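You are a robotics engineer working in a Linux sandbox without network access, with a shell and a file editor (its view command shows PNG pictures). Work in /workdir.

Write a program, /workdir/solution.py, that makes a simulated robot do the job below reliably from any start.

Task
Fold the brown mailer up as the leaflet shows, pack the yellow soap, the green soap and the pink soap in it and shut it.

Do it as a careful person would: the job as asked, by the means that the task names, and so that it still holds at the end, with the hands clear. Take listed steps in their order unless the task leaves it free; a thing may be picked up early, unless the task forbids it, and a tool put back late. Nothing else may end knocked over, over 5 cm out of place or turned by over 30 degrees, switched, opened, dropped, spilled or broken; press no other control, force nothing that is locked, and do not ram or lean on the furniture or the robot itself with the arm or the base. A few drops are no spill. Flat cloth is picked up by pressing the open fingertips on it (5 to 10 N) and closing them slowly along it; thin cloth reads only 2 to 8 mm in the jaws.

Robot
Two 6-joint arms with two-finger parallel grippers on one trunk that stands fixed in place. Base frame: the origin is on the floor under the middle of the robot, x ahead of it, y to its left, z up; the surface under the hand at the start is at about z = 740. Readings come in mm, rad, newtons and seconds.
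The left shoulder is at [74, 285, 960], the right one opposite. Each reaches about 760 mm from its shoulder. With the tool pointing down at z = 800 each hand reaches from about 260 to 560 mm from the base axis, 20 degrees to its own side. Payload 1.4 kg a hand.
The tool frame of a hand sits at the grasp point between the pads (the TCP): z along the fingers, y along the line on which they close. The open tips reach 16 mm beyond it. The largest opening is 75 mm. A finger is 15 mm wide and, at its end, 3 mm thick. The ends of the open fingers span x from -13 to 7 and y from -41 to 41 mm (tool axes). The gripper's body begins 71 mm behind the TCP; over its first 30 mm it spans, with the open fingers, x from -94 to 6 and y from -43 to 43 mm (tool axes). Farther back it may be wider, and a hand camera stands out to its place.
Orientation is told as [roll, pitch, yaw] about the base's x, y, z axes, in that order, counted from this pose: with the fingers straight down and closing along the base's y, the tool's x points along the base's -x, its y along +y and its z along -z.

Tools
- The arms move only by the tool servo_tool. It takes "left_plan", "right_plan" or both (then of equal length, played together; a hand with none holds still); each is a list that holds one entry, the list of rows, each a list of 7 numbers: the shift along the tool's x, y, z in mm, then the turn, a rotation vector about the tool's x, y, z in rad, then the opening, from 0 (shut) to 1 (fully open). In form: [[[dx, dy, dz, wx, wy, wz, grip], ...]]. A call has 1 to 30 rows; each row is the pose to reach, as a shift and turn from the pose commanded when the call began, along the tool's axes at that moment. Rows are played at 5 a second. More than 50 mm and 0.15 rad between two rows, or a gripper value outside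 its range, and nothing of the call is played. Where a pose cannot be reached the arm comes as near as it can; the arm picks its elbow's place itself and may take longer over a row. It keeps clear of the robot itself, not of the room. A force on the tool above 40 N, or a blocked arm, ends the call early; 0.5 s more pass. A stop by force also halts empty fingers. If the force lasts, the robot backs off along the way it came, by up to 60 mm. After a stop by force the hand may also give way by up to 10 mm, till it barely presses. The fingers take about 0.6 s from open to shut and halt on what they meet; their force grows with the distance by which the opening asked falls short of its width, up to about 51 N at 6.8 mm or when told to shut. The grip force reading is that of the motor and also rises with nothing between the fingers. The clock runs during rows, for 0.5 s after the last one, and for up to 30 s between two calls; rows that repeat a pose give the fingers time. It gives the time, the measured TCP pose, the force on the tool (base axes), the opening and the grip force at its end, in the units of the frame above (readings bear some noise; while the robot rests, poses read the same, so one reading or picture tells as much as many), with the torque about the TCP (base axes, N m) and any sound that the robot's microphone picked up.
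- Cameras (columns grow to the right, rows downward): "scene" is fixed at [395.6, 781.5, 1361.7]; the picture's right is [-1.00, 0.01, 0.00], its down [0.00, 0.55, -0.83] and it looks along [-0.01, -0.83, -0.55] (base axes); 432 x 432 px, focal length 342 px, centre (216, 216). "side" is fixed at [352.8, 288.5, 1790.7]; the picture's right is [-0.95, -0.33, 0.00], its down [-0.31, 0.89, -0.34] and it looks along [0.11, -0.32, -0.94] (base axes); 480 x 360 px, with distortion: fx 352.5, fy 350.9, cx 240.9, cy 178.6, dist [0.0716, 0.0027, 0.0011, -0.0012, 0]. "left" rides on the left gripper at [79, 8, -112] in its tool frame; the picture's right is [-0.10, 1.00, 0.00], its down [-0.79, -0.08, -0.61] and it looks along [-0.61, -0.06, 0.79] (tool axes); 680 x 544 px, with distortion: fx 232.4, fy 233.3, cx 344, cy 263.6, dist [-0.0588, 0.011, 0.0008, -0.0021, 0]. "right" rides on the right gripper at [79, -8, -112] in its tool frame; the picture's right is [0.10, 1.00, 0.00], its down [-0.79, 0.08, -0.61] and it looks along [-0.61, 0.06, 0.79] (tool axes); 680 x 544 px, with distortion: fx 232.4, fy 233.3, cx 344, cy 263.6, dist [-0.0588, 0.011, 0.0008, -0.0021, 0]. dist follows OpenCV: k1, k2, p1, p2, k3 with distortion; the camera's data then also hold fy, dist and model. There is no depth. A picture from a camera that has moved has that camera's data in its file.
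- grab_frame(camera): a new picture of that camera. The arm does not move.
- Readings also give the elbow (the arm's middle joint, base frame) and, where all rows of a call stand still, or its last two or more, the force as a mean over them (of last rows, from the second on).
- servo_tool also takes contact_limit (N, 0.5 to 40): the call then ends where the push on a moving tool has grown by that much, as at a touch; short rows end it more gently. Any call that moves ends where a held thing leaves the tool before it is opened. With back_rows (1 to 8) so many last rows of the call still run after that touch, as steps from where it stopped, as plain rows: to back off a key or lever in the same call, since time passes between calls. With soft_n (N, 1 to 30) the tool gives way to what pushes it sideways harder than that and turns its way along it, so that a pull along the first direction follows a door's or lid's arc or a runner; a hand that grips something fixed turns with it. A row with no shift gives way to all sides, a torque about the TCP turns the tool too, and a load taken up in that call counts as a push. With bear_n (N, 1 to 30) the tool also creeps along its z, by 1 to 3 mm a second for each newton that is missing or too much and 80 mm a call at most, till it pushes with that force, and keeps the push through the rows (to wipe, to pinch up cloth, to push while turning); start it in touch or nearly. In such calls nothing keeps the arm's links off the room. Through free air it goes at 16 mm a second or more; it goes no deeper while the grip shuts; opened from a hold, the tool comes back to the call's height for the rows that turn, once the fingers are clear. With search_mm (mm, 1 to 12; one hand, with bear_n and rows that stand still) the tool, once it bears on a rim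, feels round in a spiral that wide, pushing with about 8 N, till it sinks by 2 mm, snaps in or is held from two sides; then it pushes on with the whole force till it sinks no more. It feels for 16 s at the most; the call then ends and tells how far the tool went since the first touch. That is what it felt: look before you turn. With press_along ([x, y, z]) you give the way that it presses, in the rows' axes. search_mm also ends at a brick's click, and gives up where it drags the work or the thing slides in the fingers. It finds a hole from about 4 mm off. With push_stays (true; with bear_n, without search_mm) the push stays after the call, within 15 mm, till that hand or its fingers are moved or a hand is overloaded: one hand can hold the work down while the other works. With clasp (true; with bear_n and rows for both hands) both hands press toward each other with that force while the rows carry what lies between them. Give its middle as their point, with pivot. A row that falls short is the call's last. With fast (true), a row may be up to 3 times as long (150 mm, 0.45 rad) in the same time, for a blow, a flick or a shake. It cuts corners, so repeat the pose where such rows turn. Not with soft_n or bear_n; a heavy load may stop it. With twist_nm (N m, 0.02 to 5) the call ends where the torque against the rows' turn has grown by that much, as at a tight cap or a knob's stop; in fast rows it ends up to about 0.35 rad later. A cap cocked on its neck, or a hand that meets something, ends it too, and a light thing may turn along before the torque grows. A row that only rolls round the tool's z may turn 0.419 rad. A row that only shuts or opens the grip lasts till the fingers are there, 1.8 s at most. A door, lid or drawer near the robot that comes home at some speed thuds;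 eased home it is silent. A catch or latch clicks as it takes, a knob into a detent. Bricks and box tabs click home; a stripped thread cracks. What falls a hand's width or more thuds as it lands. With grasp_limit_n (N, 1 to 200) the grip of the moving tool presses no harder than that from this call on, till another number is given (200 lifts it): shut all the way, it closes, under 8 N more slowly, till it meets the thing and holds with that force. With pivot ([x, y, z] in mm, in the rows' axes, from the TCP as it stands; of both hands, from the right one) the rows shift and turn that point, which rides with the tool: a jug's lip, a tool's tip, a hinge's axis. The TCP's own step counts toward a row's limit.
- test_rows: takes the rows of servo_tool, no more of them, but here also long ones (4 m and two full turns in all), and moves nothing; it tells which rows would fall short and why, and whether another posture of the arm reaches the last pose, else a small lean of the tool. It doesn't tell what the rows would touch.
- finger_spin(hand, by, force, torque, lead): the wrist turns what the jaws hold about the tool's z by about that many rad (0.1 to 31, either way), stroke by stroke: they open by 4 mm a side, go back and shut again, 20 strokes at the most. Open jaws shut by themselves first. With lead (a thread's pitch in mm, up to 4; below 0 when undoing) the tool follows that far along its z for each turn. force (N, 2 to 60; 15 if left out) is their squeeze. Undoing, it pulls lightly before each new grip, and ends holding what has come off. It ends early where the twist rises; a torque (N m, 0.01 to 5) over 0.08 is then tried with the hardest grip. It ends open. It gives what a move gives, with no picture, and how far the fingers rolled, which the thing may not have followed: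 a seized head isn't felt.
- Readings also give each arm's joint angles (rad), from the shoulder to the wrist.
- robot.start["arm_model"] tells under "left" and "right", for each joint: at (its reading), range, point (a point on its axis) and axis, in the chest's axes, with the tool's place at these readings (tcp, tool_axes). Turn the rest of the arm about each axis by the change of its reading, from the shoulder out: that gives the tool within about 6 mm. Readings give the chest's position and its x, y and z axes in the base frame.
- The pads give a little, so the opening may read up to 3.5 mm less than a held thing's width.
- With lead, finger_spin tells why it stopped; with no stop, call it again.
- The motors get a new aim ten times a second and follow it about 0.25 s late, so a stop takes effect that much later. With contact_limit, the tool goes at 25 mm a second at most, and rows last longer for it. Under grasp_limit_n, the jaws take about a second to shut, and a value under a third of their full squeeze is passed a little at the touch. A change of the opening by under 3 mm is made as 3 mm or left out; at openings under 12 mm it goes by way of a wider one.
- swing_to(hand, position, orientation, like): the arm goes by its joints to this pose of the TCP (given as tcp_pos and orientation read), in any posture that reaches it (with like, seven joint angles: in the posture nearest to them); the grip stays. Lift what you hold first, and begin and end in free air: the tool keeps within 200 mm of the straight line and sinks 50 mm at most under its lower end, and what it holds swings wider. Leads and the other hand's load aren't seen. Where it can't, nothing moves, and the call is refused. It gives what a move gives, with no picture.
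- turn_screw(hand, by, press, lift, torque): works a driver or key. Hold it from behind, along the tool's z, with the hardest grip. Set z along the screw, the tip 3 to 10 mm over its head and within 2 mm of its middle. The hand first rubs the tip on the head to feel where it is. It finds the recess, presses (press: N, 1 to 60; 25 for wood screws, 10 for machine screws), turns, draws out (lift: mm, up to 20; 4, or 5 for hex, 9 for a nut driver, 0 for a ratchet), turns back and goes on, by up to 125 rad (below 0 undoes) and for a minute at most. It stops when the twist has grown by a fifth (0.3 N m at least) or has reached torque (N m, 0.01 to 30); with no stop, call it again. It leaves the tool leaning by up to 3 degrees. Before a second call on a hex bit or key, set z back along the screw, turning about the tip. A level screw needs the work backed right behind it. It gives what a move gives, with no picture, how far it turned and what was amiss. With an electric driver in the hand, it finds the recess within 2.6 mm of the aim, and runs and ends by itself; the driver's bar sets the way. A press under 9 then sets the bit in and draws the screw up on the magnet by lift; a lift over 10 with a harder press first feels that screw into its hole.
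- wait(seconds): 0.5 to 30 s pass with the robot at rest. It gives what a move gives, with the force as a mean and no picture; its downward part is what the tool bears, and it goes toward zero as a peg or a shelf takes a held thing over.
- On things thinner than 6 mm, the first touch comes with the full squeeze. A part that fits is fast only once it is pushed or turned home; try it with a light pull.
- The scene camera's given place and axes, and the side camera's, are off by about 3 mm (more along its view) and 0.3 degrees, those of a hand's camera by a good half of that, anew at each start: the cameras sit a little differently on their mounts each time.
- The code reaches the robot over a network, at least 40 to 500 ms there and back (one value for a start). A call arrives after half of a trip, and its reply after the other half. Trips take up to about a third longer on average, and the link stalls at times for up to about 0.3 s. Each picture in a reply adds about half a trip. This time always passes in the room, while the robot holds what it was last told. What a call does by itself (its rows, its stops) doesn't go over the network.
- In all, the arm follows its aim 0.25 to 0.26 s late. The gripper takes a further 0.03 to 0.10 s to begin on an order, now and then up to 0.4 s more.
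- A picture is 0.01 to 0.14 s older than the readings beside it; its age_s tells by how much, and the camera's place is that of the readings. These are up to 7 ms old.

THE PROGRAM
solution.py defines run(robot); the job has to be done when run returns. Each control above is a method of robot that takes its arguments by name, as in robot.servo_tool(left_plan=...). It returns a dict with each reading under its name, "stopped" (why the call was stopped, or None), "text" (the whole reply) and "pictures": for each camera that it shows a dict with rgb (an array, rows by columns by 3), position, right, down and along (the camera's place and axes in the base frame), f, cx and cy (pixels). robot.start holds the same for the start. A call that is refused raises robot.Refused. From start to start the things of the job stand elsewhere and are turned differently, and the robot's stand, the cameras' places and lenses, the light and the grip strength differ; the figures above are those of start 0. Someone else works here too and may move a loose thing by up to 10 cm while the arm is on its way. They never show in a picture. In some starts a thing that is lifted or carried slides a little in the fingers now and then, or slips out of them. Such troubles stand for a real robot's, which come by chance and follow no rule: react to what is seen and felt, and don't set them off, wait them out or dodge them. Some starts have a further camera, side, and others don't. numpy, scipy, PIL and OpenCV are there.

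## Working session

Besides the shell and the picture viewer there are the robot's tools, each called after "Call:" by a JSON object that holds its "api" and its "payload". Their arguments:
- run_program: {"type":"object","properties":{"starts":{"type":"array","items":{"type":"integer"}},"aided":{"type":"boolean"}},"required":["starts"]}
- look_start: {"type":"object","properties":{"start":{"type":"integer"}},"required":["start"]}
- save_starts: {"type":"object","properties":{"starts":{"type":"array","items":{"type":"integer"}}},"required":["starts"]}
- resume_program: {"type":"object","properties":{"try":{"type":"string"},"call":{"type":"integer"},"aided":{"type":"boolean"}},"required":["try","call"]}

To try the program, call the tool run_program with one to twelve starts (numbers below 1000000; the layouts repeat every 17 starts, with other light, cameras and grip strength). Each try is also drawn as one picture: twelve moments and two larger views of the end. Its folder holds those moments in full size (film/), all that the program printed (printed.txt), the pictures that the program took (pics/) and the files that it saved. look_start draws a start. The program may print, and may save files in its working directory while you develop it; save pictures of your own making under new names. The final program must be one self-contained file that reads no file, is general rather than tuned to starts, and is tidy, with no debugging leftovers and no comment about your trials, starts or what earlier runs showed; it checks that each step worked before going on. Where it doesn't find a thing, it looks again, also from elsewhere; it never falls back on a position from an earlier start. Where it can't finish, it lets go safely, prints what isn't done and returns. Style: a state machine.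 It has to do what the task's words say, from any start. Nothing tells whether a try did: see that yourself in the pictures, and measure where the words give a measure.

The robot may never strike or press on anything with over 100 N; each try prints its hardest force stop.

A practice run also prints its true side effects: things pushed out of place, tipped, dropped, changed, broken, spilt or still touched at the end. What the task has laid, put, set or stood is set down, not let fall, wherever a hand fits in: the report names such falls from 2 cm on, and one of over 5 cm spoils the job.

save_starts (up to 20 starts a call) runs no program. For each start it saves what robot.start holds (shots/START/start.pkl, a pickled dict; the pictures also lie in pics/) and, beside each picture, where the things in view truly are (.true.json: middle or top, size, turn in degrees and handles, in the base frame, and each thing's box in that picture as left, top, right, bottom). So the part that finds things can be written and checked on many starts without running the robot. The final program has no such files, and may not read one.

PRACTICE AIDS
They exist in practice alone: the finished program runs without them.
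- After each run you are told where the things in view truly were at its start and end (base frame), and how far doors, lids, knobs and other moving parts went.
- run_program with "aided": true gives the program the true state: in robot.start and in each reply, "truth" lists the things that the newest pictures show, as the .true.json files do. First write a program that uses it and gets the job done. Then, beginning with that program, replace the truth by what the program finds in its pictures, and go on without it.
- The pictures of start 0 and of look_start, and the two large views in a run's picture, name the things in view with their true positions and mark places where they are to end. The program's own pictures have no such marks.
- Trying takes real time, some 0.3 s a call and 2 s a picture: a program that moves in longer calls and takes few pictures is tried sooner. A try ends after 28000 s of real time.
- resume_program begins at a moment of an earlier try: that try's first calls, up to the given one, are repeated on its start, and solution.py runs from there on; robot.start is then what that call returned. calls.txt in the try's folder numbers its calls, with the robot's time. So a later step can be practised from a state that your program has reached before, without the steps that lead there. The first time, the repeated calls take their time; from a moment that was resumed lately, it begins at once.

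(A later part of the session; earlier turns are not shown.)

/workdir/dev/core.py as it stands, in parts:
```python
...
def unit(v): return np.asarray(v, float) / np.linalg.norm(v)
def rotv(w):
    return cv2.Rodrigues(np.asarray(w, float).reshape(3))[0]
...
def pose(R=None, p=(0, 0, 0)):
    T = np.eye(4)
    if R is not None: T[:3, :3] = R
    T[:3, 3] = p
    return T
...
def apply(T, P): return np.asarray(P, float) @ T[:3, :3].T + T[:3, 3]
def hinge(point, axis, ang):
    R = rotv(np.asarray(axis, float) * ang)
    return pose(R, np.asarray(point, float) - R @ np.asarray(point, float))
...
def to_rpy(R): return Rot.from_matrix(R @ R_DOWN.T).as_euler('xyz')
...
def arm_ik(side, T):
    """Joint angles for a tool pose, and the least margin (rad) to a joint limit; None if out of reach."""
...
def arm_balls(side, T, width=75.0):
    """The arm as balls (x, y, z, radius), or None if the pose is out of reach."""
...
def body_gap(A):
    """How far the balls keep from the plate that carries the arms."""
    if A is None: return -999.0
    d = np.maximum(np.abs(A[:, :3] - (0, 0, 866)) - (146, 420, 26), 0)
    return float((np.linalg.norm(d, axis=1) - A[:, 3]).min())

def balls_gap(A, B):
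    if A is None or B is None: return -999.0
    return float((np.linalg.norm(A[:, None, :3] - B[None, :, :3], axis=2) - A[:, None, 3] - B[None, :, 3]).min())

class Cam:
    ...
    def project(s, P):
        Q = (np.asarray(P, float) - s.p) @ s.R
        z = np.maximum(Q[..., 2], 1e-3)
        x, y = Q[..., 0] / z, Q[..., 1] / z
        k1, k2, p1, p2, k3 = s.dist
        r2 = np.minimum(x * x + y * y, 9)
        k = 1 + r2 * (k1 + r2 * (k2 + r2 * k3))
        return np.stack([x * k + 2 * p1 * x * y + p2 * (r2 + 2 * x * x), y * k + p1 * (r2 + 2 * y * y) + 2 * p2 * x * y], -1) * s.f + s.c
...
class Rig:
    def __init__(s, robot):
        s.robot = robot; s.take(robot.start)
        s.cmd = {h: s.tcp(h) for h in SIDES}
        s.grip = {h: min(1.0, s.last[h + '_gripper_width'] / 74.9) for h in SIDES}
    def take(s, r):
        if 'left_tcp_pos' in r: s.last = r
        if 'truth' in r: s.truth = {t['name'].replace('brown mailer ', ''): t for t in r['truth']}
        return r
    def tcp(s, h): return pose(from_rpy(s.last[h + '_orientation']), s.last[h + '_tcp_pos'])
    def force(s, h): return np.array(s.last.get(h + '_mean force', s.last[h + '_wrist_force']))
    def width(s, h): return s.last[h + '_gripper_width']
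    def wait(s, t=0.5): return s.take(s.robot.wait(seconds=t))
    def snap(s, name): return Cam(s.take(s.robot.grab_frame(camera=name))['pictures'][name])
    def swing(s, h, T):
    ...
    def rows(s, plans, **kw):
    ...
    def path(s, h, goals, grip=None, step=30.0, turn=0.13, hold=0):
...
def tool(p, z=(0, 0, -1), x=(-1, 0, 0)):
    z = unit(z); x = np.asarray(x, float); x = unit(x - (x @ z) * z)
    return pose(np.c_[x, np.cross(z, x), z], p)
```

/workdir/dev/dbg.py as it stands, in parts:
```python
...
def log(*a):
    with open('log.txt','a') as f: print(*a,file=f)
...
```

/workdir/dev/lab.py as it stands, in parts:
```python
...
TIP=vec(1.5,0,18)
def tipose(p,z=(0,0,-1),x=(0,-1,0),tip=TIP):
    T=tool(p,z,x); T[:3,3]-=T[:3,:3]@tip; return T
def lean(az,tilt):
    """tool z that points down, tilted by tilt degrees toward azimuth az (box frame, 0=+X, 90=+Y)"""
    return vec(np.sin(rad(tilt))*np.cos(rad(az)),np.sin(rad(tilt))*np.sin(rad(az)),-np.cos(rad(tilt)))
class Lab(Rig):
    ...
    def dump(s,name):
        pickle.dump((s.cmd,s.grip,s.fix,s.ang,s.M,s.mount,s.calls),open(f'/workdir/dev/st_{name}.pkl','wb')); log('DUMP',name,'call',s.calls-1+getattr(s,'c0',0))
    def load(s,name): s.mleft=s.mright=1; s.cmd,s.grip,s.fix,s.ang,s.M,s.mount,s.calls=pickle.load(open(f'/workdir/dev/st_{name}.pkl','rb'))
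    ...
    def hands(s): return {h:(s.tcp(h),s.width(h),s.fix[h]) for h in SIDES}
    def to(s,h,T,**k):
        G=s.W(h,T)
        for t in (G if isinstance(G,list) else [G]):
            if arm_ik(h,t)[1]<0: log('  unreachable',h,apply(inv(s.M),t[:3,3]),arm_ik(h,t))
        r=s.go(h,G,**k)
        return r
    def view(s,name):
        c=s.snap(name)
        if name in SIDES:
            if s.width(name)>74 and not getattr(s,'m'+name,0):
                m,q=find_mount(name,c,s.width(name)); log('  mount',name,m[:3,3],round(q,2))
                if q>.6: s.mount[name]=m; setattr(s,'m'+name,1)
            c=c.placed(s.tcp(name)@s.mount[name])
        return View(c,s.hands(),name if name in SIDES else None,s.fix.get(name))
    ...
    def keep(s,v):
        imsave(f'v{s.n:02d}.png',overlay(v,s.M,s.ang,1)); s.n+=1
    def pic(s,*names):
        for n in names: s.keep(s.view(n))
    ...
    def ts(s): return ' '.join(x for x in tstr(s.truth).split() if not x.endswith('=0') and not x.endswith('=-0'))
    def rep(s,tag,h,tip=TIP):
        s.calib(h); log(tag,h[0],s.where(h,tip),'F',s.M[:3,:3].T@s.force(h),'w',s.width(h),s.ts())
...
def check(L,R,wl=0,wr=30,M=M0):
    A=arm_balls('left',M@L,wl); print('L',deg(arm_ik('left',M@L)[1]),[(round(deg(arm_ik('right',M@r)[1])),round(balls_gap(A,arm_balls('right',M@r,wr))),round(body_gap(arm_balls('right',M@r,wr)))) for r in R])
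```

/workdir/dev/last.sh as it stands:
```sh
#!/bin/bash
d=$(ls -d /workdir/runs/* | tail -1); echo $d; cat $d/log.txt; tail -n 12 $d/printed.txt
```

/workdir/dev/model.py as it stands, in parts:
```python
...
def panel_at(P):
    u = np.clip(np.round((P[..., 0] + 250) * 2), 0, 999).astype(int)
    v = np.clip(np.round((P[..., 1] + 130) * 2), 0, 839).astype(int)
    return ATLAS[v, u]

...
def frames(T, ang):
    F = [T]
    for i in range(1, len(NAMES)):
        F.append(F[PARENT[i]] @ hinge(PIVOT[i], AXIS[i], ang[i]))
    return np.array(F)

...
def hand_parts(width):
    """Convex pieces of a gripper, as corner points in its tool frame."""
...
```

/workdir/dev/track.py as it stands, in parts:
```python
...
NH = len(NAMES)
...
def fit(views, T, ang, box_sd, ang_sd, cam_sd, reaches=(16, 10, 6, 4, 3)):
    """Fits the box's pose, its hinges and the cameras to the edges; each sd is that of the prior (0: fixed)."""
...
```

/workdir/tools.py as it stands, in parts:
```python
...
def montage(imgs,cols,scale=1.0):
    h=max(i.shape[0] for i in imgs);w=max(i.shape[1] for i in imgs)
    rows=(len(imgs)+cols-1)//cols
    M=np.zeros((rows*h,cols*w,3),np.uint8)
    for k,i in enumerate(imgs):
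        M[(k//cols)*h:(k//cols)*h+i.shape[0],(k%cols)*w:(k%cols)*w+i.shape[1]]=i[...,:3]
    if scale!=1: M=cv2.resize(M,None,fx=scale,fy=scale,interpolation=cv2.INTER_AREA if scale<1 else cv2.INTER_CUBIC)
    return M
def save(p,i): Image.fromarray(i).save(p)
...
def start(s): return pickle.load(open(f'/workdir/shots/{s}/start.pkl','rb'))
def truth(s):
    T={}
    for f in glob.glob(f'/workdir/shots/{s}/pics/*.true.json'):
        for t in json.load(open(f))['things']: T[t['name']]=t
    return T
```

```bash
cd /workdir/dev; cat > exp.py <<'E'
from lab import *
Y=78
XL=(0,-1,0); XR=(0,-1,0); ZL=lean(0,25); PIN=(-80,Y)
w=30
def P(x,h,tilt=10):
    z=lean(180,tilt); T=tool([0,0,0],z,XR); sgn=np.sign(T[0,1])
    return tipose([x,Y,h],z,XR,vec(1.5,sgn*w/2,18))
def C(x,h,tilt=25): return tipose([x,Y,h],lean(180,tilt),XR)
def arc(a,r=32): return C(95+r*np.cos(rad(a))+3*np.sin(rad(a)),r*np.sin(rad(a))-3*np.cos(rad(a)))
def run(robot):
    g=Lab(robot); g.load('b')
    g.to('right',P(150,50)); g.rep('off','right')
    g.to('right',[C(160,20,35)],grip=0); g.to('right',[C(150,5,35),C(128,5,35),arc(30)])
    a0=30
    for a in (75,90,90,110,130,150,165,178):
        g.to('right',[arc(b) for b in np.linspace(a0,a,8)]); g.rep(f'hold{a}','right')
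        if a0==50: g.wait(20)
        a0=max(30,.57*(a-12)-15) if a!=90 else 50
        g.to('right',[arc(b) for b in np.linspace(a,a0-15,8)]); g.rep('back','right')
    g.dump('e')
    g.pic('scene')
if __name__=='__main__': check(tipose([*PIN,1],ZL,XL),[arc(a) for a in (30,90,130,180)],wr=0)
E
python3 exp.py
```

```text
L 32.96364168061137 [(65, 189, 147), (62, 163, 154), (63, 142, 159), (67, 128, 163)]
```

Call:
{"api": "resume_program", "payload": {"try": "runs/022_start0", "call": 24, "aided": true}}

```text
start 0: the program ran to its end; ended at 111 s after 39 calls; force stops 0; side effects: order box back is still touched; picture: runs/023_start0/film.png
truly, at the start (base frame, mm): brown mailer middle [371.0, -9.0, 741.0], turned -105.0 degrees; yellow soap middle [337.0, 270.0, 748.0], turned -115.0 degrees; brown mailer inside top [375.0, -10.0, 743.0], turned -105.0 degrees; green soap middle [333.0, -352.0, 748.0], turned -125.0 degrees; pink soap middle [510.0, -338.0, 748.0], turned -106.0 degrees; brown mailer right inner wall middle [320.0, -201.0, 741.0], turned to -0.0 degrees (shut 90.0, open 0.0); brown mailer right wall top middle [329.0, -168.0, 741.0], turned to -0.0 degrees (shut 90.0, open 0.0); brown mailer right outer wall middle [338.0, -134.0, 741.0], turned to -0.0 degrees (shut 90.0, open 0.0); brown mailer right back ear middle [420.0, -143.0, 741.0], turned to 0.0 degrees (shut 90.0, open 0.0); brown mailer front wall middle [291.0, 12.0, 741.0], turned to 0.0 degrees (shut 90.0, open 0.0); brown mailer right front ear middle [262.0, -102.0, 741.0], turned to -0.0 degrees (shut 90.0, open 0.0); brown mailer left front ear middle [322.0, 126.0, 741.0], turned to -0.0 degrees (shut 90.0, open 0.0); brown mailer right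 lid wing middle [502.0, -157.0, 741.0], turned to 0.0 degrees (shut 90.0, open 0.0); brown mailer left outer wall middle [404.0, 117.0, 741.0], turned to -0.0 degrees (shut 90.0, open 0.0); brown mailer back wall middle [452.0, -30.0, 741.0], turned to -0.0 degrees (shut 90.0, open 0.0); brown mailer left wall top middle [413.0, 151.0, 741.0], turned to -0.0 degrees (shut 90.0, open 0.0)
truly, at the end (base frame, mm): brown mailer middle [371.0, -12.0, 742.0], turned -104.0 degrees; yellow soap middle [337.0, 270.0, 748.0], turned -115.0 degrees; brown mailer inside top [375.0, -13.0, 743.0], turned -104.0 degrees; green soap middle [333.0, -352.0, 748.0], turned -125.0 degrees; pink soap middle [510.0, -338.0, 748.0], turned -106.0 degrees; brown mailer right back ear middle [426.0, -124.0, 764.0], turned to 91.1 degrees (shut 90.0, open 0.0); brown mailer left back ear middle [479.0, 82.0, 742.0], turned to 0.1 degrees (shut 90.0, open 0.0); brown mailer right outer wall middle [339.0, -138.0, 742.0], turned to -0.0 degrees (shut 90.0, open 0.0); brown mailer left outer wall middle [403.0, 114.0, 742.0], turned to 0.0 degrees (shut 90.0, open 0.0); brown mailer back wall middle [451.0, -32.0, 741.0], turned to -0.0 degrees (shut 90.0, open 0.0); brown mailer left lid wing middle [557.0, 54.0, 742.0], turned to 0.1 degrees (shut 90.0, open 0.0); brown mailer right lid wing middle [503.0, -159.0, 742.0], turned to 0.0 degrees (shut 90.0, open 0.0); brown mailer right wall top middle [330.0, -172.0, 742.0], turned to -0.0 degrees (shut 90.0, open 0.0); brown mailer left wall top middle [412.0, 148.0, 742.0], turned to -0.0 degrees (shut 90.0, open 0.0); brown mailer right inner wall middle [322.0, -204.0, 742.0], turned to -0.0 degrees (shut 90.0, open 0.0); brown mailer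 lid middle [530.0, -53.0, 741.0], turned to 0.0 degrees (shut 90.0, open 0.0)
truly, parts that move: brown mailer right inner wall turns from 90 (shut) to 0 (open) degrees: -0 at the start, -0 to -0 on the way, -0 at the end; brown mailer right wall top turns from 90 (shut) to 0 (open) degrees: -0 at the start, -0 to -0 on the way, -0 at the end; brown mailer right outer wall turns from 90 (shut) to 0 (open) degrees: -0 at the start, -0 to -0 on the way, -0 at the end; brown mailer right back ear turns from 90 (shut) to 0 (open) degrees: 0 at the start, 0 to 170 on the way, 91.1 at the end; brown mailer front wall turns from 90 (shut) to 0 (open) degrees: 0 at the start, 0 to 0 on the way, 0 at the end; brown mailer right front ear turns from 90 (shut) to 0 (open) degrees: -0 at the start, -0 to -0 on the way, -0 at the end; brown mailer left front ear turns from 90 (shut) to 0 (open) degrees: -0 at the start, -0 to -0 on the way, -0 at the end; brown mailer right lid wing turns from 90 (shut) to 0 (open) degrees: 0 at the start, 0 to 0 on the way, 0 at the end
```

```bash
cd /workdir/dev; ./last.sh | grep -v calib
```

```text
/workdir/runs/023_start0
off r [135.6  75.4  48.9] F [-1.6  4.1 -0.7] w 30.5 box [371.0, -9.0, 742.0] yaw -105.0 tilt 0 bearR=21
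hold75 r [114.   73.4  26.6] F [ 2.4 -0.7  0.3] w 0.0 box [371.0, -9.0, 742.0] yaw -105.0 tilt 0 bearR=66
back r [128.1  75.9   6.7] F [1.4 0.2 2.7] w 0.0 box [371.0, -10.0, 742.0] yaw -105.0 tilt 0 bearR=40
hold90 r [102.8  78.2  29.4] F [ 2.3 -1.5 -1.5] w 0.0 box [371.0, -10.0, 742.0] yaw -105.0 tilt 0 bearR=81
back r [123.8  76.4  17. ] F [0.5 0.1 2.4] w 0.0 box [371.0, -10.0, 742.0] yaw -105.0 tilt 0 bearR=50
hold90 r [103.3  78.2  29.2] F [ 1.6 -1.6 -2.6] w 0.0 box [371.0, -10.0, 742.0] yaw -105.0 tilt 0 bearR=80
back r [121.7  75.6  17.9] F [ 0.4 -0.6  1.2] w 0.0 box [371.0, -11.0, 742.0] yaw -105.0 tilt 0 bearR=53
hold110 r [91.5 78.9 31.8] F [ 2.7 -3.5  2. ] w 0.0 box [371.0, -11.0, 742.0] yaw -105.0 tilt 0 bearR=101
back r [121.4  79.2  11.7] F [ 0.1 -0.6  2.4] w 0.0 box [371.0, -11.0, 742.0] yaw -104.0 tilt 0 bearR=61
hold130 r [81.1 76.6 28.1] F [ 3.2 -2.5  1.9] w 0.0 box [371.0, -11.0, 742.0] yaw -104.0 tilt 0 bearR=120
back r [121.8  76.9  17.8] F [-0.4 -1.3  1.7] w 0.0 box [371.0, -11.0, 742.0] yaw -104.0 tilt 0 bearR=65
hold150 r [72.  76.7 20.8] F [ 2.6 -2.   3.1] w 0.0 box [371.0, -11.0, 742.0] yaw -104.0 tilt 0 bearR=140
back r [118.7  76.   21.4] F [-1.2  2.1 -0.1] w 0.0 box [371.0, -12.0, 742.0] yaw -104.0 tilt 0 bearR=74
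hold165 r [66.3 76.6 13.7] F [ 2.  -3.6  2.6] w 0.0 box [371.0, -12.0, 742.0] yaw -104.0 tilt 0 bearR=156
back r [114.9  75.9  23.2] F [-1.4  2.  -0.9] w 0.0 box [371.0, -12.0, 742.0] yaw -104.0 tilt 0 bearR=82
hold178 r [64.3 76.6  6.7] F [ 2.7 -3.1  2.9] w 0.0 box [371.0, -12.0, 742.0] yaw -104.0 tilt 0 bearR=170
back r [111.   77.3  25.2] F [-1.4  2.3 -0.8] w 0.0 box [371.0, -12.0, 742.0] yaw -104.0 tilt 0 bearR=91
DUMP e call 62
```

```bash
cd /workdir/dev; python3 - <<'E'
s=open('exp.py').read()
i=s.index("    a0=30"); j=s.index("    g.dump('e')")
s=s[:i]+'''    def now(): g.snap('right'); return f"t={g.last['time_s']:.0f} {g.truth['right back ear']['now']}"
    for a,t in ((100,0),(100,0),(100,0),(100,5),(100,10),(100,20),(100,30),(100,60),(150,0),(150,30),(150,60)):
        g.to('right',[arc(b) for b in np.linspace(50,a,4)],step=20); log('hold',now())
        for k in range(0,t,30): g.wait(min(30,t-k))
        if t: log('   held',now())
        g.to('right',[arc(b) for b in np.linspace(a,70,3)]+[C(140,20)],step=20); log('     back',now())
        if t in (30,60): g.wait(30); log('     later',now())
'''+s[j:]
open('exp.py','w').write(s)
E
```

```text
(no output)
```

Call:
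{"api": "resume_program", "payload": {"try": "runs/022_start0", "call": 24, "aided": true}}

```text
start 0: the program ran to its end; ended at 412 s after 73 calls; force stops 0; side effects: order box back is still touched; picture: runs/024_start0/film.png
truly, at the start (base frame, mm): brown mailer middle [371.0, -9.0, 741.0], turned -105.0 degrees; yellow soap middle [337.0, 270.0, 748.0], turned -115.0 degrees; brown mailer inside top [375.0, -10.0, 743.0], turned -105.0 degrees; green soap middle [333.0, -352.0, 748.0], turned -125.0 degrees; pink soap middle [510.0, -338.0, 748.0], turned -106.0 degrees; brown mailer right inner wall middle [320.0, -201.0, 741.0], turned to -0.0 degrees (shut 90.0, open 0.0); brown mailer right wall top middle [329.0, -168.0, 741.0], turned to -0.0 degrees (shut 90.0, open 0.0); brown mailer right outer wall middle [338.0, -134.0, 741.0], turned to -0.0 degrees (shut 90.0, open 0.0); brown mailer right back ear middle [420.0, -143.0, 741.0], turned to 0.0 degrees (shut 90.0, open 0.0); brown mailer front wall middle [291.0, 12.0, 741.0], turned to 0.0 degrees (shut 90.0, open 0.0); brown mailer right front ear middle [262.0, -102.0, 741.0], turned to -0.0 degrees (shut 90.0, open 0.0); brown mailer left front ear middle [322.0, 126.0, 741.0], turned to -0.0 degrees (shut 90.0, open 0.0); brown mailer right lid wing middle [502.0, -157.0, 741.0], turned to 0.0 degrees (shut 90.0, open 0.0); brown mailer left outer wall middle [404.0, 117.0, 741.0], turned to -0.0 degrees (shut 90.0, open 0.0); brown mailer back wall middle [452.0, -30.0, 741.0], turned to -0.0 degrees (shut 90.0, open 0.0); brown mailer left wall top middle [413.0, 151.0, 741.0], turned to -0.0 degrees (shut 90.0, open 0.0)
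truly, at the end (base frame, mm): brown mailer middle [370.0, -17.0, 742.0], turned -104.0 degrees; yellow soap middle [337.0, 270.0, 748.0], turned -115.0 degrees; brown mailer inside top [374.0, -18.0, 743.0], turned -104.0 degrees; green soap middle [333.0, -352.0, 748.0], turned -125.0 degrees; pink soap middle [510.0, -338.0, 748.0], turned -106.0 degrees; brown mailer left back ear middle [477.0, 78.0, 742.0], turned to 0.1 degrees (shut 90.0, open 0.0); brown mailer right back ear middle [427.0, -130.0, 764.0], turned to 87.2 degrees (shut 90.0, open 0.0); brown mailer right outer wall middle [339.0, -143.0, 742.0], turned to -0.0 degrees (shut 90.0, open 0.0); brown mailer right wall top middle [331.0, -177.0, 742.0], turned to 0.0 degrees (shut 90.0, open 0.0); brown mailer back wall middle [451.0, -37.0, 741.0], turned to -0.0 degrees (shut 90.0, open 0.0); brown mailer left outer wall middle [401.0, 109.0, 742.0], turned to 0.0 degrees (shut 90.0, open 0.0); brown mailer left lid wing middle [556.0, 51.0, 742.0], turned to 0.1 degrees (shut 90.0, open 0.0); brown mailer right inner wall middle [323.0, -210.0, 742.0], turned to 0.0 degrees (shut 90.0, open 0.0); brown mailer right lid wing middle [504.0, -163.0, 742.0], turned to 0.0 degrees (shut 90.0, open 0.0); brown mailer left wall top middle [409.0, 143.0, 742.0], turned to -0.0 degrees (shut 90.0, open 0.0); brown mailer lid middle [530.0, -56.0, 741.0], turned to 0.0 degrees (shut 90.0, open 0.0)
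truly, parts that move: brown mailer right inner wall turns from 90 (shut) to 0 (open) degrees: -0 at the start, -0 to -0 on the way, 0 at the end; brown mailer right wall top turns from 90 (shut) to 0 (open) degrees: -0 at the start, -0 to -0 on the way, 0 at the end; brown mailer right outer wall turns from 90 (shut) to 0 (open) degrees: -0 at the start, -0 to -0 on the way, -0 at the end; brown mailer right back ear turns from 90 (shut) to 0 (open) degrees: 0 at the start, 0 to 145.8 on the way, 87.2 at the end; brown mailer front wall turns from 90 (shut) to 0 (open) degrees: 0 at the start, 0 to 0 on the way, 0 at the end; brown mailer right front ear turns from 90 (shut) to 0 (open) degrees: -0 at the start, -0 to -0 on the way, -0 at the end; brown mailer left front ear turns from 90 (shut) to 0 (open) degrees: -0 at the start, -0 to -0 on the way, -0 at the end; brown mailer right lid wing turns from 90 (shut) to 0 (open) degrees: 0 at the start, 0 to 0 on the way, 0 at the end
```

```bash
cd /workdir/dev; ./last.sh | grep -v calib
```

```text
/workdir/runs/024_start0
off r [135.6  75.4  48.9] F [-2.3  4.4 -0.2] w 30.5 box [371.0, -9.0, 742.0] yaw -105.0 tilt 0 bearR=21
hold t=29 86.1
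     back t=31 42.3
hold t=33 94.0
     back t=35 46.6
hold t=36 94.1
     back t=38 49.1
hold t=40 94.4
   held t=46 95.2
     back t=48 54.7
hold t=49 96.6
   held t=60 98.6
     back t=62 57.4
hold t=63 95.7
   held t=84 97.3
     back t=86 57.4
hold t=88 97.2
   held t=118 99.0
     back t=120 57.8
     later t=151 57.8
hold t=153 98.3
   held t=214 100.2
     back t=216 58.6
     later t=246 58.6
hold t=248 141.9
     back t=250 72.7
hold t=252 142.4
   held t=283 145.1
     back t=285 86.7
     later t=316 86.7
hold t=318 142.8
   held t=379 145.8
     back t=381 87.2
     later t=412 87.2
DUMP e call 96
```

```bash
cd /workdir/dev; cat > plan.py <<'E'
from lab import *
import functools
def _grid():
    g=np.stack(np.meshgrid(np.arange(-240,240,3.),np.arange(-120,276,3.)),-1).reshape(-1,2); g=np.c_[g,np.zeros(len(g))]
    k=panel_at(g); ok=k!=255
    return np.vstack([g[ok],RIM_P]),np.r_[k[ok],RIM_PANEL]
GP,GK=_grid()
@functools.lru_cache(200)
def planes(w): return [np.unique(ConvexHull(p).equations.round(4),axis=0) for p in hand_parts(w)[:-1]+[np.array([(a,b,c) for a in (-20,75) for b in (-7,7) for c in (-126,-112)],float)]]
def angs(**k):
    a=np.zeros(NH)
    for n,v in k.items():
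        for m in ([n] if n in IDX else [n+'L',n+'R']): a[IDX[m]]=rad(v)
    return a
def card_points(ang):
    F=frames(np.eye(4),ang); G=F[GK]
    return np.einsum('nij,nj->ni',G[:,:3,:3],GP)+G[:,:3,3]
def gaps(h,T,w,ang,M,tipfree=0):
    """clearance per panel of hand+arm at box-frame pose T; table; plate; joint margin"""
    P=card_points(ang); Q=apply(inv(T),P); w=round(w)
    d=np.min([(Q@e[:,:3].T+e[:,3]).max(1) for e in planes(w)[(1 if tipfree else 0):4]+planes(w)[(5 if tipfree else 4):]],0)
    B=arm_balls(h,M@T,w); q,m=arm_ik(h,M@T)
    low=min(apply(T,p)[:,2].min() for i,p in enumerate(hand_parts(w)[:-1]) if i not in (0,4))+1.5
    if B is not None:
        b=B[[1,15,16,17,18,19,20,21]].copy(); b[:,:3]=apply(inv(M),b[:,:3])
        d=np.minimum(d,(np.linalg.norm(P[:,None]-b[:,:3],axis=2)-b[:,3]).min(1))
        low=min(low,(b[:,2]-b[:,3]).min()+1.5)
    per=np.full(NH,999.); np.minimum.at(per,GK,d-1.5)
    return dict(per=per,low=low,body=body_gap(B),margin=deg(m),B=B,q=q)
def tell(tag,h,T,w,ang,Ms,other=None,lim=12):
    rs=[gaps(h,T,w,ang,M) for M in Ms]
    per=np.min([r['per'] for r in rs],0)
    o='' if other is None else ' other '+str([round(balls_gap(r['B'],arm_balls('left' if h=='right' else 'right',M@other[0],other[1]))) for r,M in zip(rs,Ms)])
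    print(tag,'marg',[round(r['margin']) for r in rs],'plate',round(min(r['body'] for r in rs)),'low',round(min(r['low'] for r in rs)),o,' '.join(f'{n}:{v:.0f}' for n,v in zip(NAMES,per) if v<lim))
def BM(x,y,yaw=-90): return pose(rotv(EZ*rad(yaw)),(x,y,741.5))
def draw(ang,hands,eye=(250,-450,420),at=(0,0,60),f=800,size=(520,420),M=None):
    eye=vec(*eye); al=unit(vec(*at)-eye); r=unit(np.cross(al,EZ)); c=Cam(dict(position=eye,right=r,down=np.cross(al,r),along=al,f=f,cx=size[0]/2,cy=size[1]/2))
    img=np.full((size[1],size[0],3),(90,130,170),np.uint8); zb=np.full(img.shape[:2],1e9)
    uu,vv=np.meshgrid(np.arange(size[0]),np.arange(size[1])); D=np.stack([(uu-c.c[0])/f,(vv-c.c[1])/f,np.ones(uu.shape)],-1)@c.R.T
    def poly(P,col):
        n=np.cross(P[1]-P[0],P[2]-P[0]); 
        if np.linalg.norm(n)<1e-6: return
        n=unit(n); m=np.zeros(zb.shape,np.uint8); cv2.fillPoly(m,[c.project(P).round().astype(np.int32)],1); k=m>0
        z=((P[0]-eye)@n)/(D[k]@n+1e-9); ok=z<zb[k]; idx=tuple(a[ok] for a in np.nonzero(k))
        zb[idx]=z[ok]; img[idx]=np.array(col)*(0.55+0.45*abs(n@unit((.3,-.5,.8))))
    for G,p in zip(frames(np.eye(4),ang),POLY): poly(apply(G,p),(235,185,130))
    for T,w in hands:
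        for p in hand_parts(w):
            for s in ConvexHull(p).simplices: poly(apply(T,p[s]),(110,110,115))
    return img
def show(ims,cols=3):
    import sys; sys.path.insert(0,'/workdir'); import tools; tools.save('/workdir/tmp/m.png',tools.montage(ims,min(cols,len(ims))))
E
cat > t5.py <<'E'
from plan import *
Ms=[BM(290,0),BM(370,0),BM(425,60),BM(370,80),BM(370,-40)]
pin1=tipose([-65,-5,1.5],lean(0,25),(-1,0,0)); pin2=tipose([-195,0,1.5],lean(0,25),(-1,0,0))
tell('pin1','left',pin1,60,angs(back=95),Ms)
for b in (100,125,150): tell('pin2','left',pin2,75,angs(back=b),Ms)
ims=[]
for th,X,e in ((0,103,37),(20,90,35),(45,80,25),(90,78,5),(120,75,5),(150,75,5)):
    p=apply(hinge((0,51.5,0),EX,rad(th)),(X,51.5+45,-1.5-(5 if 40<th<140 else 0)+2*(th==0)))
    T=tipose(p,lean(180,62),(0,-1,0))
    tell(f'rod{th}','right',T,0,angs(back=th,bearR=e),Ms,(pin1 if th<=90 else pin2,60))
    ims.append(draw(angs(back=th,bearR=e),[(T,0),(pin1 if th<=90 else pin2,60)],eye=(300,450,400)))
show(ims)
E
python3 t5.py
```

```text
pin1 marg [42, 60, 51, 51, 66] plate 80 low 28  base:-0 back:-3 lid:-8 tuck:-30 bearL:-3 wingL:-7
pin2 marg [30, 42, 29, 26, 49] plate 78 low 28  wingL:-1 innerL:-0
pin2 marg [30, 42, 29, 26, 49] plate 78 low 28  wingL:-1 innerL:-0
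pin2 marg [30, 42, 29, 26, 49] plate 78 low 28  innerL:-0
rod0 marg [26, 26, 28, 29, 26] plate 138 low 5  other [156, 156, 156, 156, 156] back:7 bearR:-2
rod20 marg [27, 27, 28, 30, 26] plate 133 low 19  other [138, 138, 138, 138, 138] back:-3 lid:9 bearR:-6 wingR:2
rod45 marg [27, 27, 29, 30, 26] plate 125 low 32  other [121, 121, 121, 121, 121] back:-4 lid:8 bearR:-5 wingR:-12
rod90 marg [28, 27, 29, 31, 26] plate 94 low 50  other [103, 103, 103, 103, 103] back:-0 lid:7 bearR:-0 wingR:-1
rod120 marg [28, 27, 30, 32, 26] plate 71 low 47  other [222, 222, 222, 222, 222] back:0 lid:9 bearR:2 wingR:10
rod150 marg [28, 27, 30, 33, 26] plate 52 low 29  other [228, 228, 228, 228, 228] back:-2 lid:12 bearR:1
```

View /workdir/tmp/m.png

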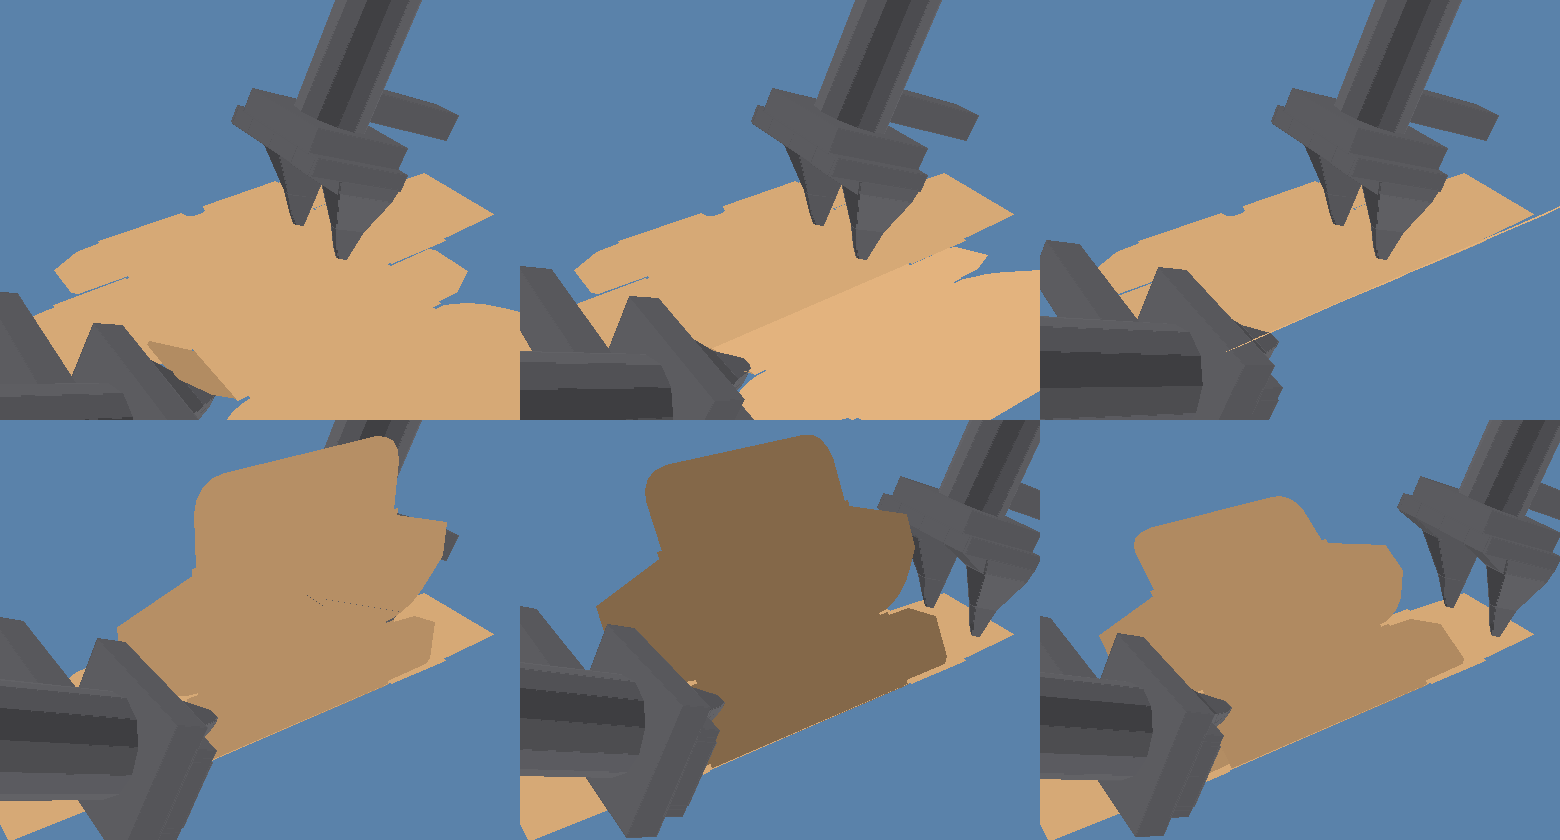

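```bash
cd /workdir/dev; cat > t6.py <<'E'
from plan import *
import sys; sys.path.insert(0,'/workdir'); import tools
ims=[]
xs=np.arange(900,60,-3.); ys=np.arange(520,-520,-3.)
P=np.stack(np.meshgrid(xs,ys,indexing='ij'),-1); P=np.dstack([P,np.full(P.shape[:2],740)])
for k in range(17):
    s=tools.start(k); c=Cam(s['pictures']['side']); uv=c.project(P).astype(np.float32)
    im=cv2.remap(c.rgb,uv[...,0],uv[...,1],cv2.INTER_LINEAR)
    M=BM(360,20)
    for p in POLY:
        q=apply(M,p); cv2.polylines(im,[np.c_[(520-q[:,1])/3,(900-q[:,0])/3].round().astype(np.int32)],True,(255,0,0),1)
    cv2.putText(im,str(k),(4,16),0,.6,(255,255,0),2); ims.append(im)
show(ims,5)
E
python3 t6.py
```

```text
(no output)
```

View /workdir/tmp/m.png

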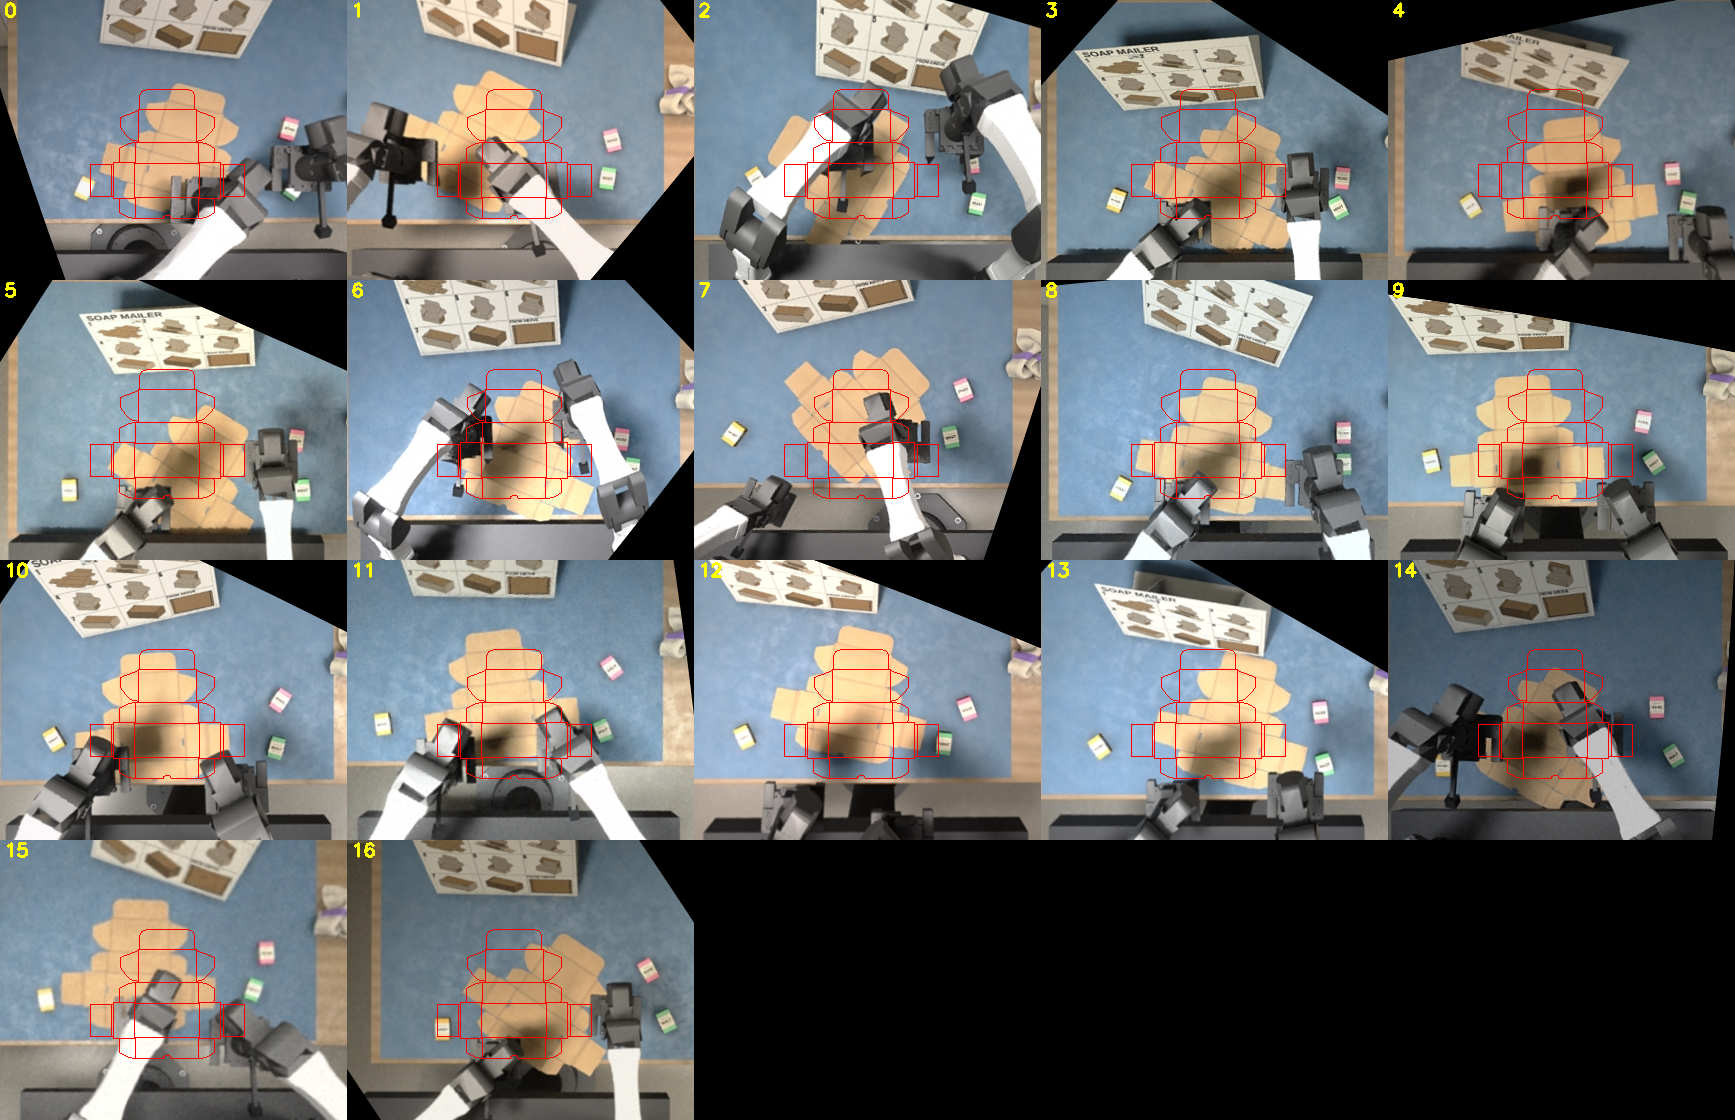

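```bash
cd /workdir/dev; cat > job.py <<'E'
from lab import *
HAND={1:'right',-1:'left'}
def side(s,T):
    """A pose that was laid out for the right hand, mirrored for the left if s<0."""
    if isinstance(T,list): return [side(s,t) for t in T]
    return T if s>0 else np.diag([-1.,1,1,1])@T@np.diag([1.,-1,1,1])
def up(T,dz,dx=0,dy=0): return pose(None,(dx,dy,dz))@T
FWD=(0,-1,0); OUT=(1,0,0)
def pad(w): return vec(1.5,-w/2,18)       # tip of the outer finger of the right hand, camera to the front
class Job(Lab):
    def __init__(s,robot):
        super().__init__(robot); s.data=[]; s.dry=getattr(robot,'dry',False); s.robot.job=s
    def mv(s,sd,T,grip=None,step=45,turn=0.14,**k):
        return s.to(HAND[sd],side(sd,T),grip=None if grip is None else grip/75,step=step,turn=turn,**k)
    def here(s,sd): return side(sd,inv(s.M)@s.fix[HAND[sd]]@s.cmd[HAND[sd]])
    def real(s,sd): return side(sd,inv(s.M)@s.fix[HAND[sd]]@s.tcp(HAND[sd]))
    def expect(s,**k):
        if s.dry:
            for n,v in k.items(): s.ang[IDX[n]]=rad(v)
    def note(s,tag):
        if s.dry: s.robot.tag=tag
        else: log(f"== {tag} t={s.last['time_s']:.0f} call={s.calls-1}")
    def look(s,sd,tag='',big=False,tip=TIP):
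        if s.dry: return
        h=HAND[sd]; v=s.view(h); before=s.fix[h].copy()
        r=fit([v],s.M,s.ang,np.zeros(6),np.zeros(NH),[[5,5,5,.06,.06,.06] if big else [3,3,3,.025,.025,.025]],(24,16,10,6,4,3) if big else (12,8,5,3))
        s.fix[h]=v.fix; s.keep(v)
        pickle.dump(dict(h=h,cam=v.cam,hands=s.hands(),before=before,M=s.M,ang=s.ang,truth=s.truth,tag=tag),open(f'd{s.n-1:02d}.pkl','wb'))
        log(f'v{s.n-1:02d}',tag,h[0],apply(s.real(sd),tip),'F',s.M[:3,:3].T@s.force(h),f'w{s.width(h):.0f}',f"hit{r['hit'].sum()/max(1,r['seen'].sum()):.2f}",'d',np.linalg.norm(r['x'][-6:-3]).round(1),s.ts())
    def stay(s,t):
        if not s.dry: s.wait(t)
    # ---- holding
    def pinpose(s,x,y,tilt=30): return tipose([x,y,1.5],lean(180,tilt),OUT,vec(5,0,17))
    def pin(s,sd,x,y,w=60,depth=11,tilt=30,via=[]):
        T=s.pinpose(x,y,tilt)
        s.mv(sd,via+[up(T,14)],grip=w)
        s.mv(sd,up(T,-depth),step=9)
    def unpin(s,sd,dz=16): return [up(s.real(sd),dz)]
    def drag(s,sd,goal):
        """The hand is pinning lightly: slide the blank to goal."""
        h=HAND[sd]; want=goal@inv(s.M)@s.fix[h]@s.tcp(h); want=inv(s.fix[h])@want
        press=s.cmd[h][2,3]-s.tcp(h)[2,3]
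        s.go(h,up(want,press),step=20,turn=0.08)
        if s.dry: s.M=goal
    # ---- walls
    def pry(s,sd,y,hinge_x=95,L=48.2,to=54,name=None):
        P=lambda x,z: tipose([x,y,z],lean(180,10),FWD,pad(30))
        x0=hinge_x+L
        s.mv(sd,P(x0+5,25),grip=30); s.look(sd,'pry',tip=pad(30))
        s.mv(sd,[P(x0+4,4),P(x0+4,-4),P(x0-15,-4)],step=7)
        s.mv(sd,[P(hinge_x+(L-16)*np.cos(rad(a)),(L-3.5)*np.sin(rad(a))-1) for a in np.arange(0,to+1,4.5)],step=8)
        s.look(sd,'pried',tip=pad(30))
        s.mv(sd,up(s.real(sd),8,22))
    def rod(s,e,a,x,r=45,off=0,tilt=56,az=180):
        p=apply(hinge((0,e*51.5,0),e*EX,rad(a)),(x,e*(51.5+r),-off))
        return tipose(p,lean(az,tilt),FWD)
    def raise_wall(s,sd,e):
        w='back' if e>0 else 'front'; ear=w[0]+'earR'
        s.pry(sd,e*72); s.expect(**{ear:20})
        R=lambda *a,**k: s.rod(e,*a,r=30 if e>0 else 40,**k)
        s.mv(sd,[up(R(0,165),25)],grip=0); s.look(sd,'rod')
        s.mv(sd,[R(0,155,off=-2),R(0,104,off=-2)],step=12); s.expect(**{ear:35})
        s.mv(sd,[R(a,x,off=o) for a,x,o in ((12,98,0),(25,88,3),(40,80,5),(55,78,7),(70,78,8),(85,78,8))],step=12)
        s.expect(**{w:80,ear:15}); s.look(sd,w+' up'); s.stay(2)
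        s.mv(sd,[R(85,160,off=12)]); s.expect(**{w:43}); s.look(sd,w+' set')
    def overfold(s,sd,e,to=150):
        w='back' if e>0 else 'front'
        R=lambda *a,**k: s.rod(e,*a,r=45,**k)
        s.mv(sd,[R(25,175,off=6)],grip=0); s.look(sd,'rod')
        s.mv(sd,[R(25,78,off=6)]+[R(a,76,off=6) for a in np.arange(45,to+1,15)],step=14)
        s.expect(**{w:to}); s.look(sd,w+' over'); s.stay(6)
        s.mv(sd,[R(a,76,off=6) for a in np.arange(to,74,-15)]+[R(75,175,off=10)],step=25); s.expect(**{w:90}); s.look(sd,w+' set')
    def start(s):
        s.note('start')
        s.rows({h:s.path(h,tool([300,sg*300,940]),step=45) for h,sg in (('left',1),('right',-1))})
        s.mv(-1,up(s.pinpose(0,0),90)); s.look(-1,'first',True)
        s.pin(-1,0,0,75,5)
        s.drag(-1,pose(rotv(EZ*rad(-90)),(s.M[0,3]-5,10,741.5))); s.look(-1,'dragged',True)
    def back1(s):
        s.note('back1')
        s.pin(-1,60,70,via=s.unpin(-1)); s.look(-1,'pinned')
        s.mv(1,tipose([150,72,90],x=FWD)); s.look(1,'first',True)
        s.pry(1,72); s.expect(bearR=20)
        s.pin(-1,70,-15,50,via=s.unpin(-1),tilt=35)
    def lift(s,sd,e):
        w='back' if e>0 else 'front'; ear=w[0]+'earR'; s.note(w+' lift')
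        R=lambda *a,**k: s.rod(e,*a,r=30 if e>0 else 40,**k)
        s.mv(sd,[up(R(0,165),25)],grip=0); s.look(sd,'rod')
        s.mv(sd,[R(0,155,off=-2),R(0,104,off=-2)],step=12); s.expect(**{ear:35})
        s.mv(sd,[R(a,x,off=o) for a,x,o in ((12,98,0),(25,88,3),(40,80,5),(55,78,7),(70,78,8),(85,78,8))],step=12)
        s.expect(**{w:80,ear:15}); s.look(sd,w+' up'); s.stay(2)
        s.mv(sd,[R(85,170,off=12)]); s.expect(**{w:43}); s.look(sd,w+' set')
    def front1(s):
        s.note('front1')
        s.pin(-1,60,-70,via=s.unpin(-1))
        s.mv(1,[tipose([175,0,50],lean(180,30),FWD)])
        s.pry(1,-72); s.expect(fearR=20)
        s.pin(-1,70,10,50,via=s.unpin(-1),tilt=35)
    def walls2(s):
        s.note('walls2')
        s.pin(-1,200,0,75,via=s.unpin(-1,25),depth=13); s.look(-1,'pin2')
        s.overfold(1,1); s.note('front2'); s.mv(1,s.rod(-1,25,185)); s.overfold(1,-1)
E
cat > dry.py <<'E'
from plan import *
import dbg,lab,job,collections
class Fake:
    dry=True
    class Refused(Exception): pass
    def __init__(s,M):
        s.T={'left':tool([273,30,985]),'right':tool([338,-204,953])}; s.w={h:75 for h in SIDES}; s.M=M; s.t=0; s.tag=''; s.rep=collections.OrderedDict(); s.start=s.reply(); s.frames=[]; s.n=0
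    def reply(s):
        r=dict(text='',stopped=None,time_s=s.t)
        for h in SIDES: r.update({h+'_tcp_pos':s.T[h][:3,3],h+'_orientation':to_rpy(s.T[h][:3,:3]),h+'_gripper_width':s.w[h],h+'_wrist_force':np.zeros(3),h+'_grip_force':0})
        return r
    def wait(s,seconds): s.t+=seconds; return s.reply()
    def servo_tool(s,left_plan=None,right_plan=None,**k):
        P={h:p[0] for h,p in (('left',left_plan),('right',right_plan)) if p}; T0=dict(s.T); n=len(next(iter(P.values()))); s.n+=1
        worst={}
        for i in range(n):
            for h,p in P.items(): s.T[h]=T0[h]@pose(rotv(p[i][3:6]),p[i][:3]); s.w[h]=p[i][6]*75
            if i%2 and i<n-1: continue
            M=s.job.M
            for h in P:
                r=gaps(h,inv(M)@s.T[h],s.w[h],s.job.ang,M,tipfree=1); o='left' if h=='right' else 'right'
                vals=dict(marg=r['margin'],plate=r['body'],low=r['low'],other=balls_gap(r['B'],arm_balls(o,s.T[o],s.w[o])),**dict(zip(NAMES,r['per'])))
                for k_,v in vals.items(): worst[k_]=min(worst.get(k_,999),v)
        s.rep[(s.n,s.tag,''.join(h[0] for h in P))]=worst; s.t+=n*.2+.7
        s.frames.append((s.n,s.job.ang.copy(),[(inv(s.job.M)@s.T[h],s.w[h]) for h in SIDES]))
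        return s.reply()
def dry(fn,Ms,lim=4,only=None):
    lab.log=job.log=lambda *a:None
    reps=[]
    for M in Ms:
        f=Fake(M); g=job.Job(f); g.M=M; fn(g); reps.append(f.rep)
    for key in reps[0]:
        if only and key[1] not in only: continue
        out=[]
        for k in reps[0][key]:
            v=[r[key][k] for r in reps if key in r]
            if min(v)<(8 if k in('marg','plate','low','other') else lim): out.append(f"{k}:{[round(x) for x in v] if k in ('marg','plate','other') else round(min(v))}")
        if out: print(*key,' '.join(out))
    print('time',f.t,'calls',f.n)
    return f
E
cat > t5.py <<'E'
from dry import *
def fn(g): g.start(); g.back1(); g.lift(1,1); g.M=BM(max(355,g.M[0,3]),10); g.front1(); g.lift(1,-1); g.walls2()
dry(fn,[BM(270,0,-115),BM(370,0,-105),BM(425,60,-90)])
E
time python3 t5.py
```

```text
16 back lift r bearR:-4
17 back lift r bearR:-4
18 back lift r bearR:4
29 front lift r fearR:-4
30 front lift r fearR:-6
31 front lift r fearR:0
35 walls2 r back:2 bearR:-6 wingR:-11
39 front2 r front:2 fearR:-12 bearR:-2 wingR:-11
40 front2 r bearR:-2 wingR:-11
time 73.39999999999999 calls 40
real	0m7.223s
user	0m13.289s
sys	0m0.630s
```

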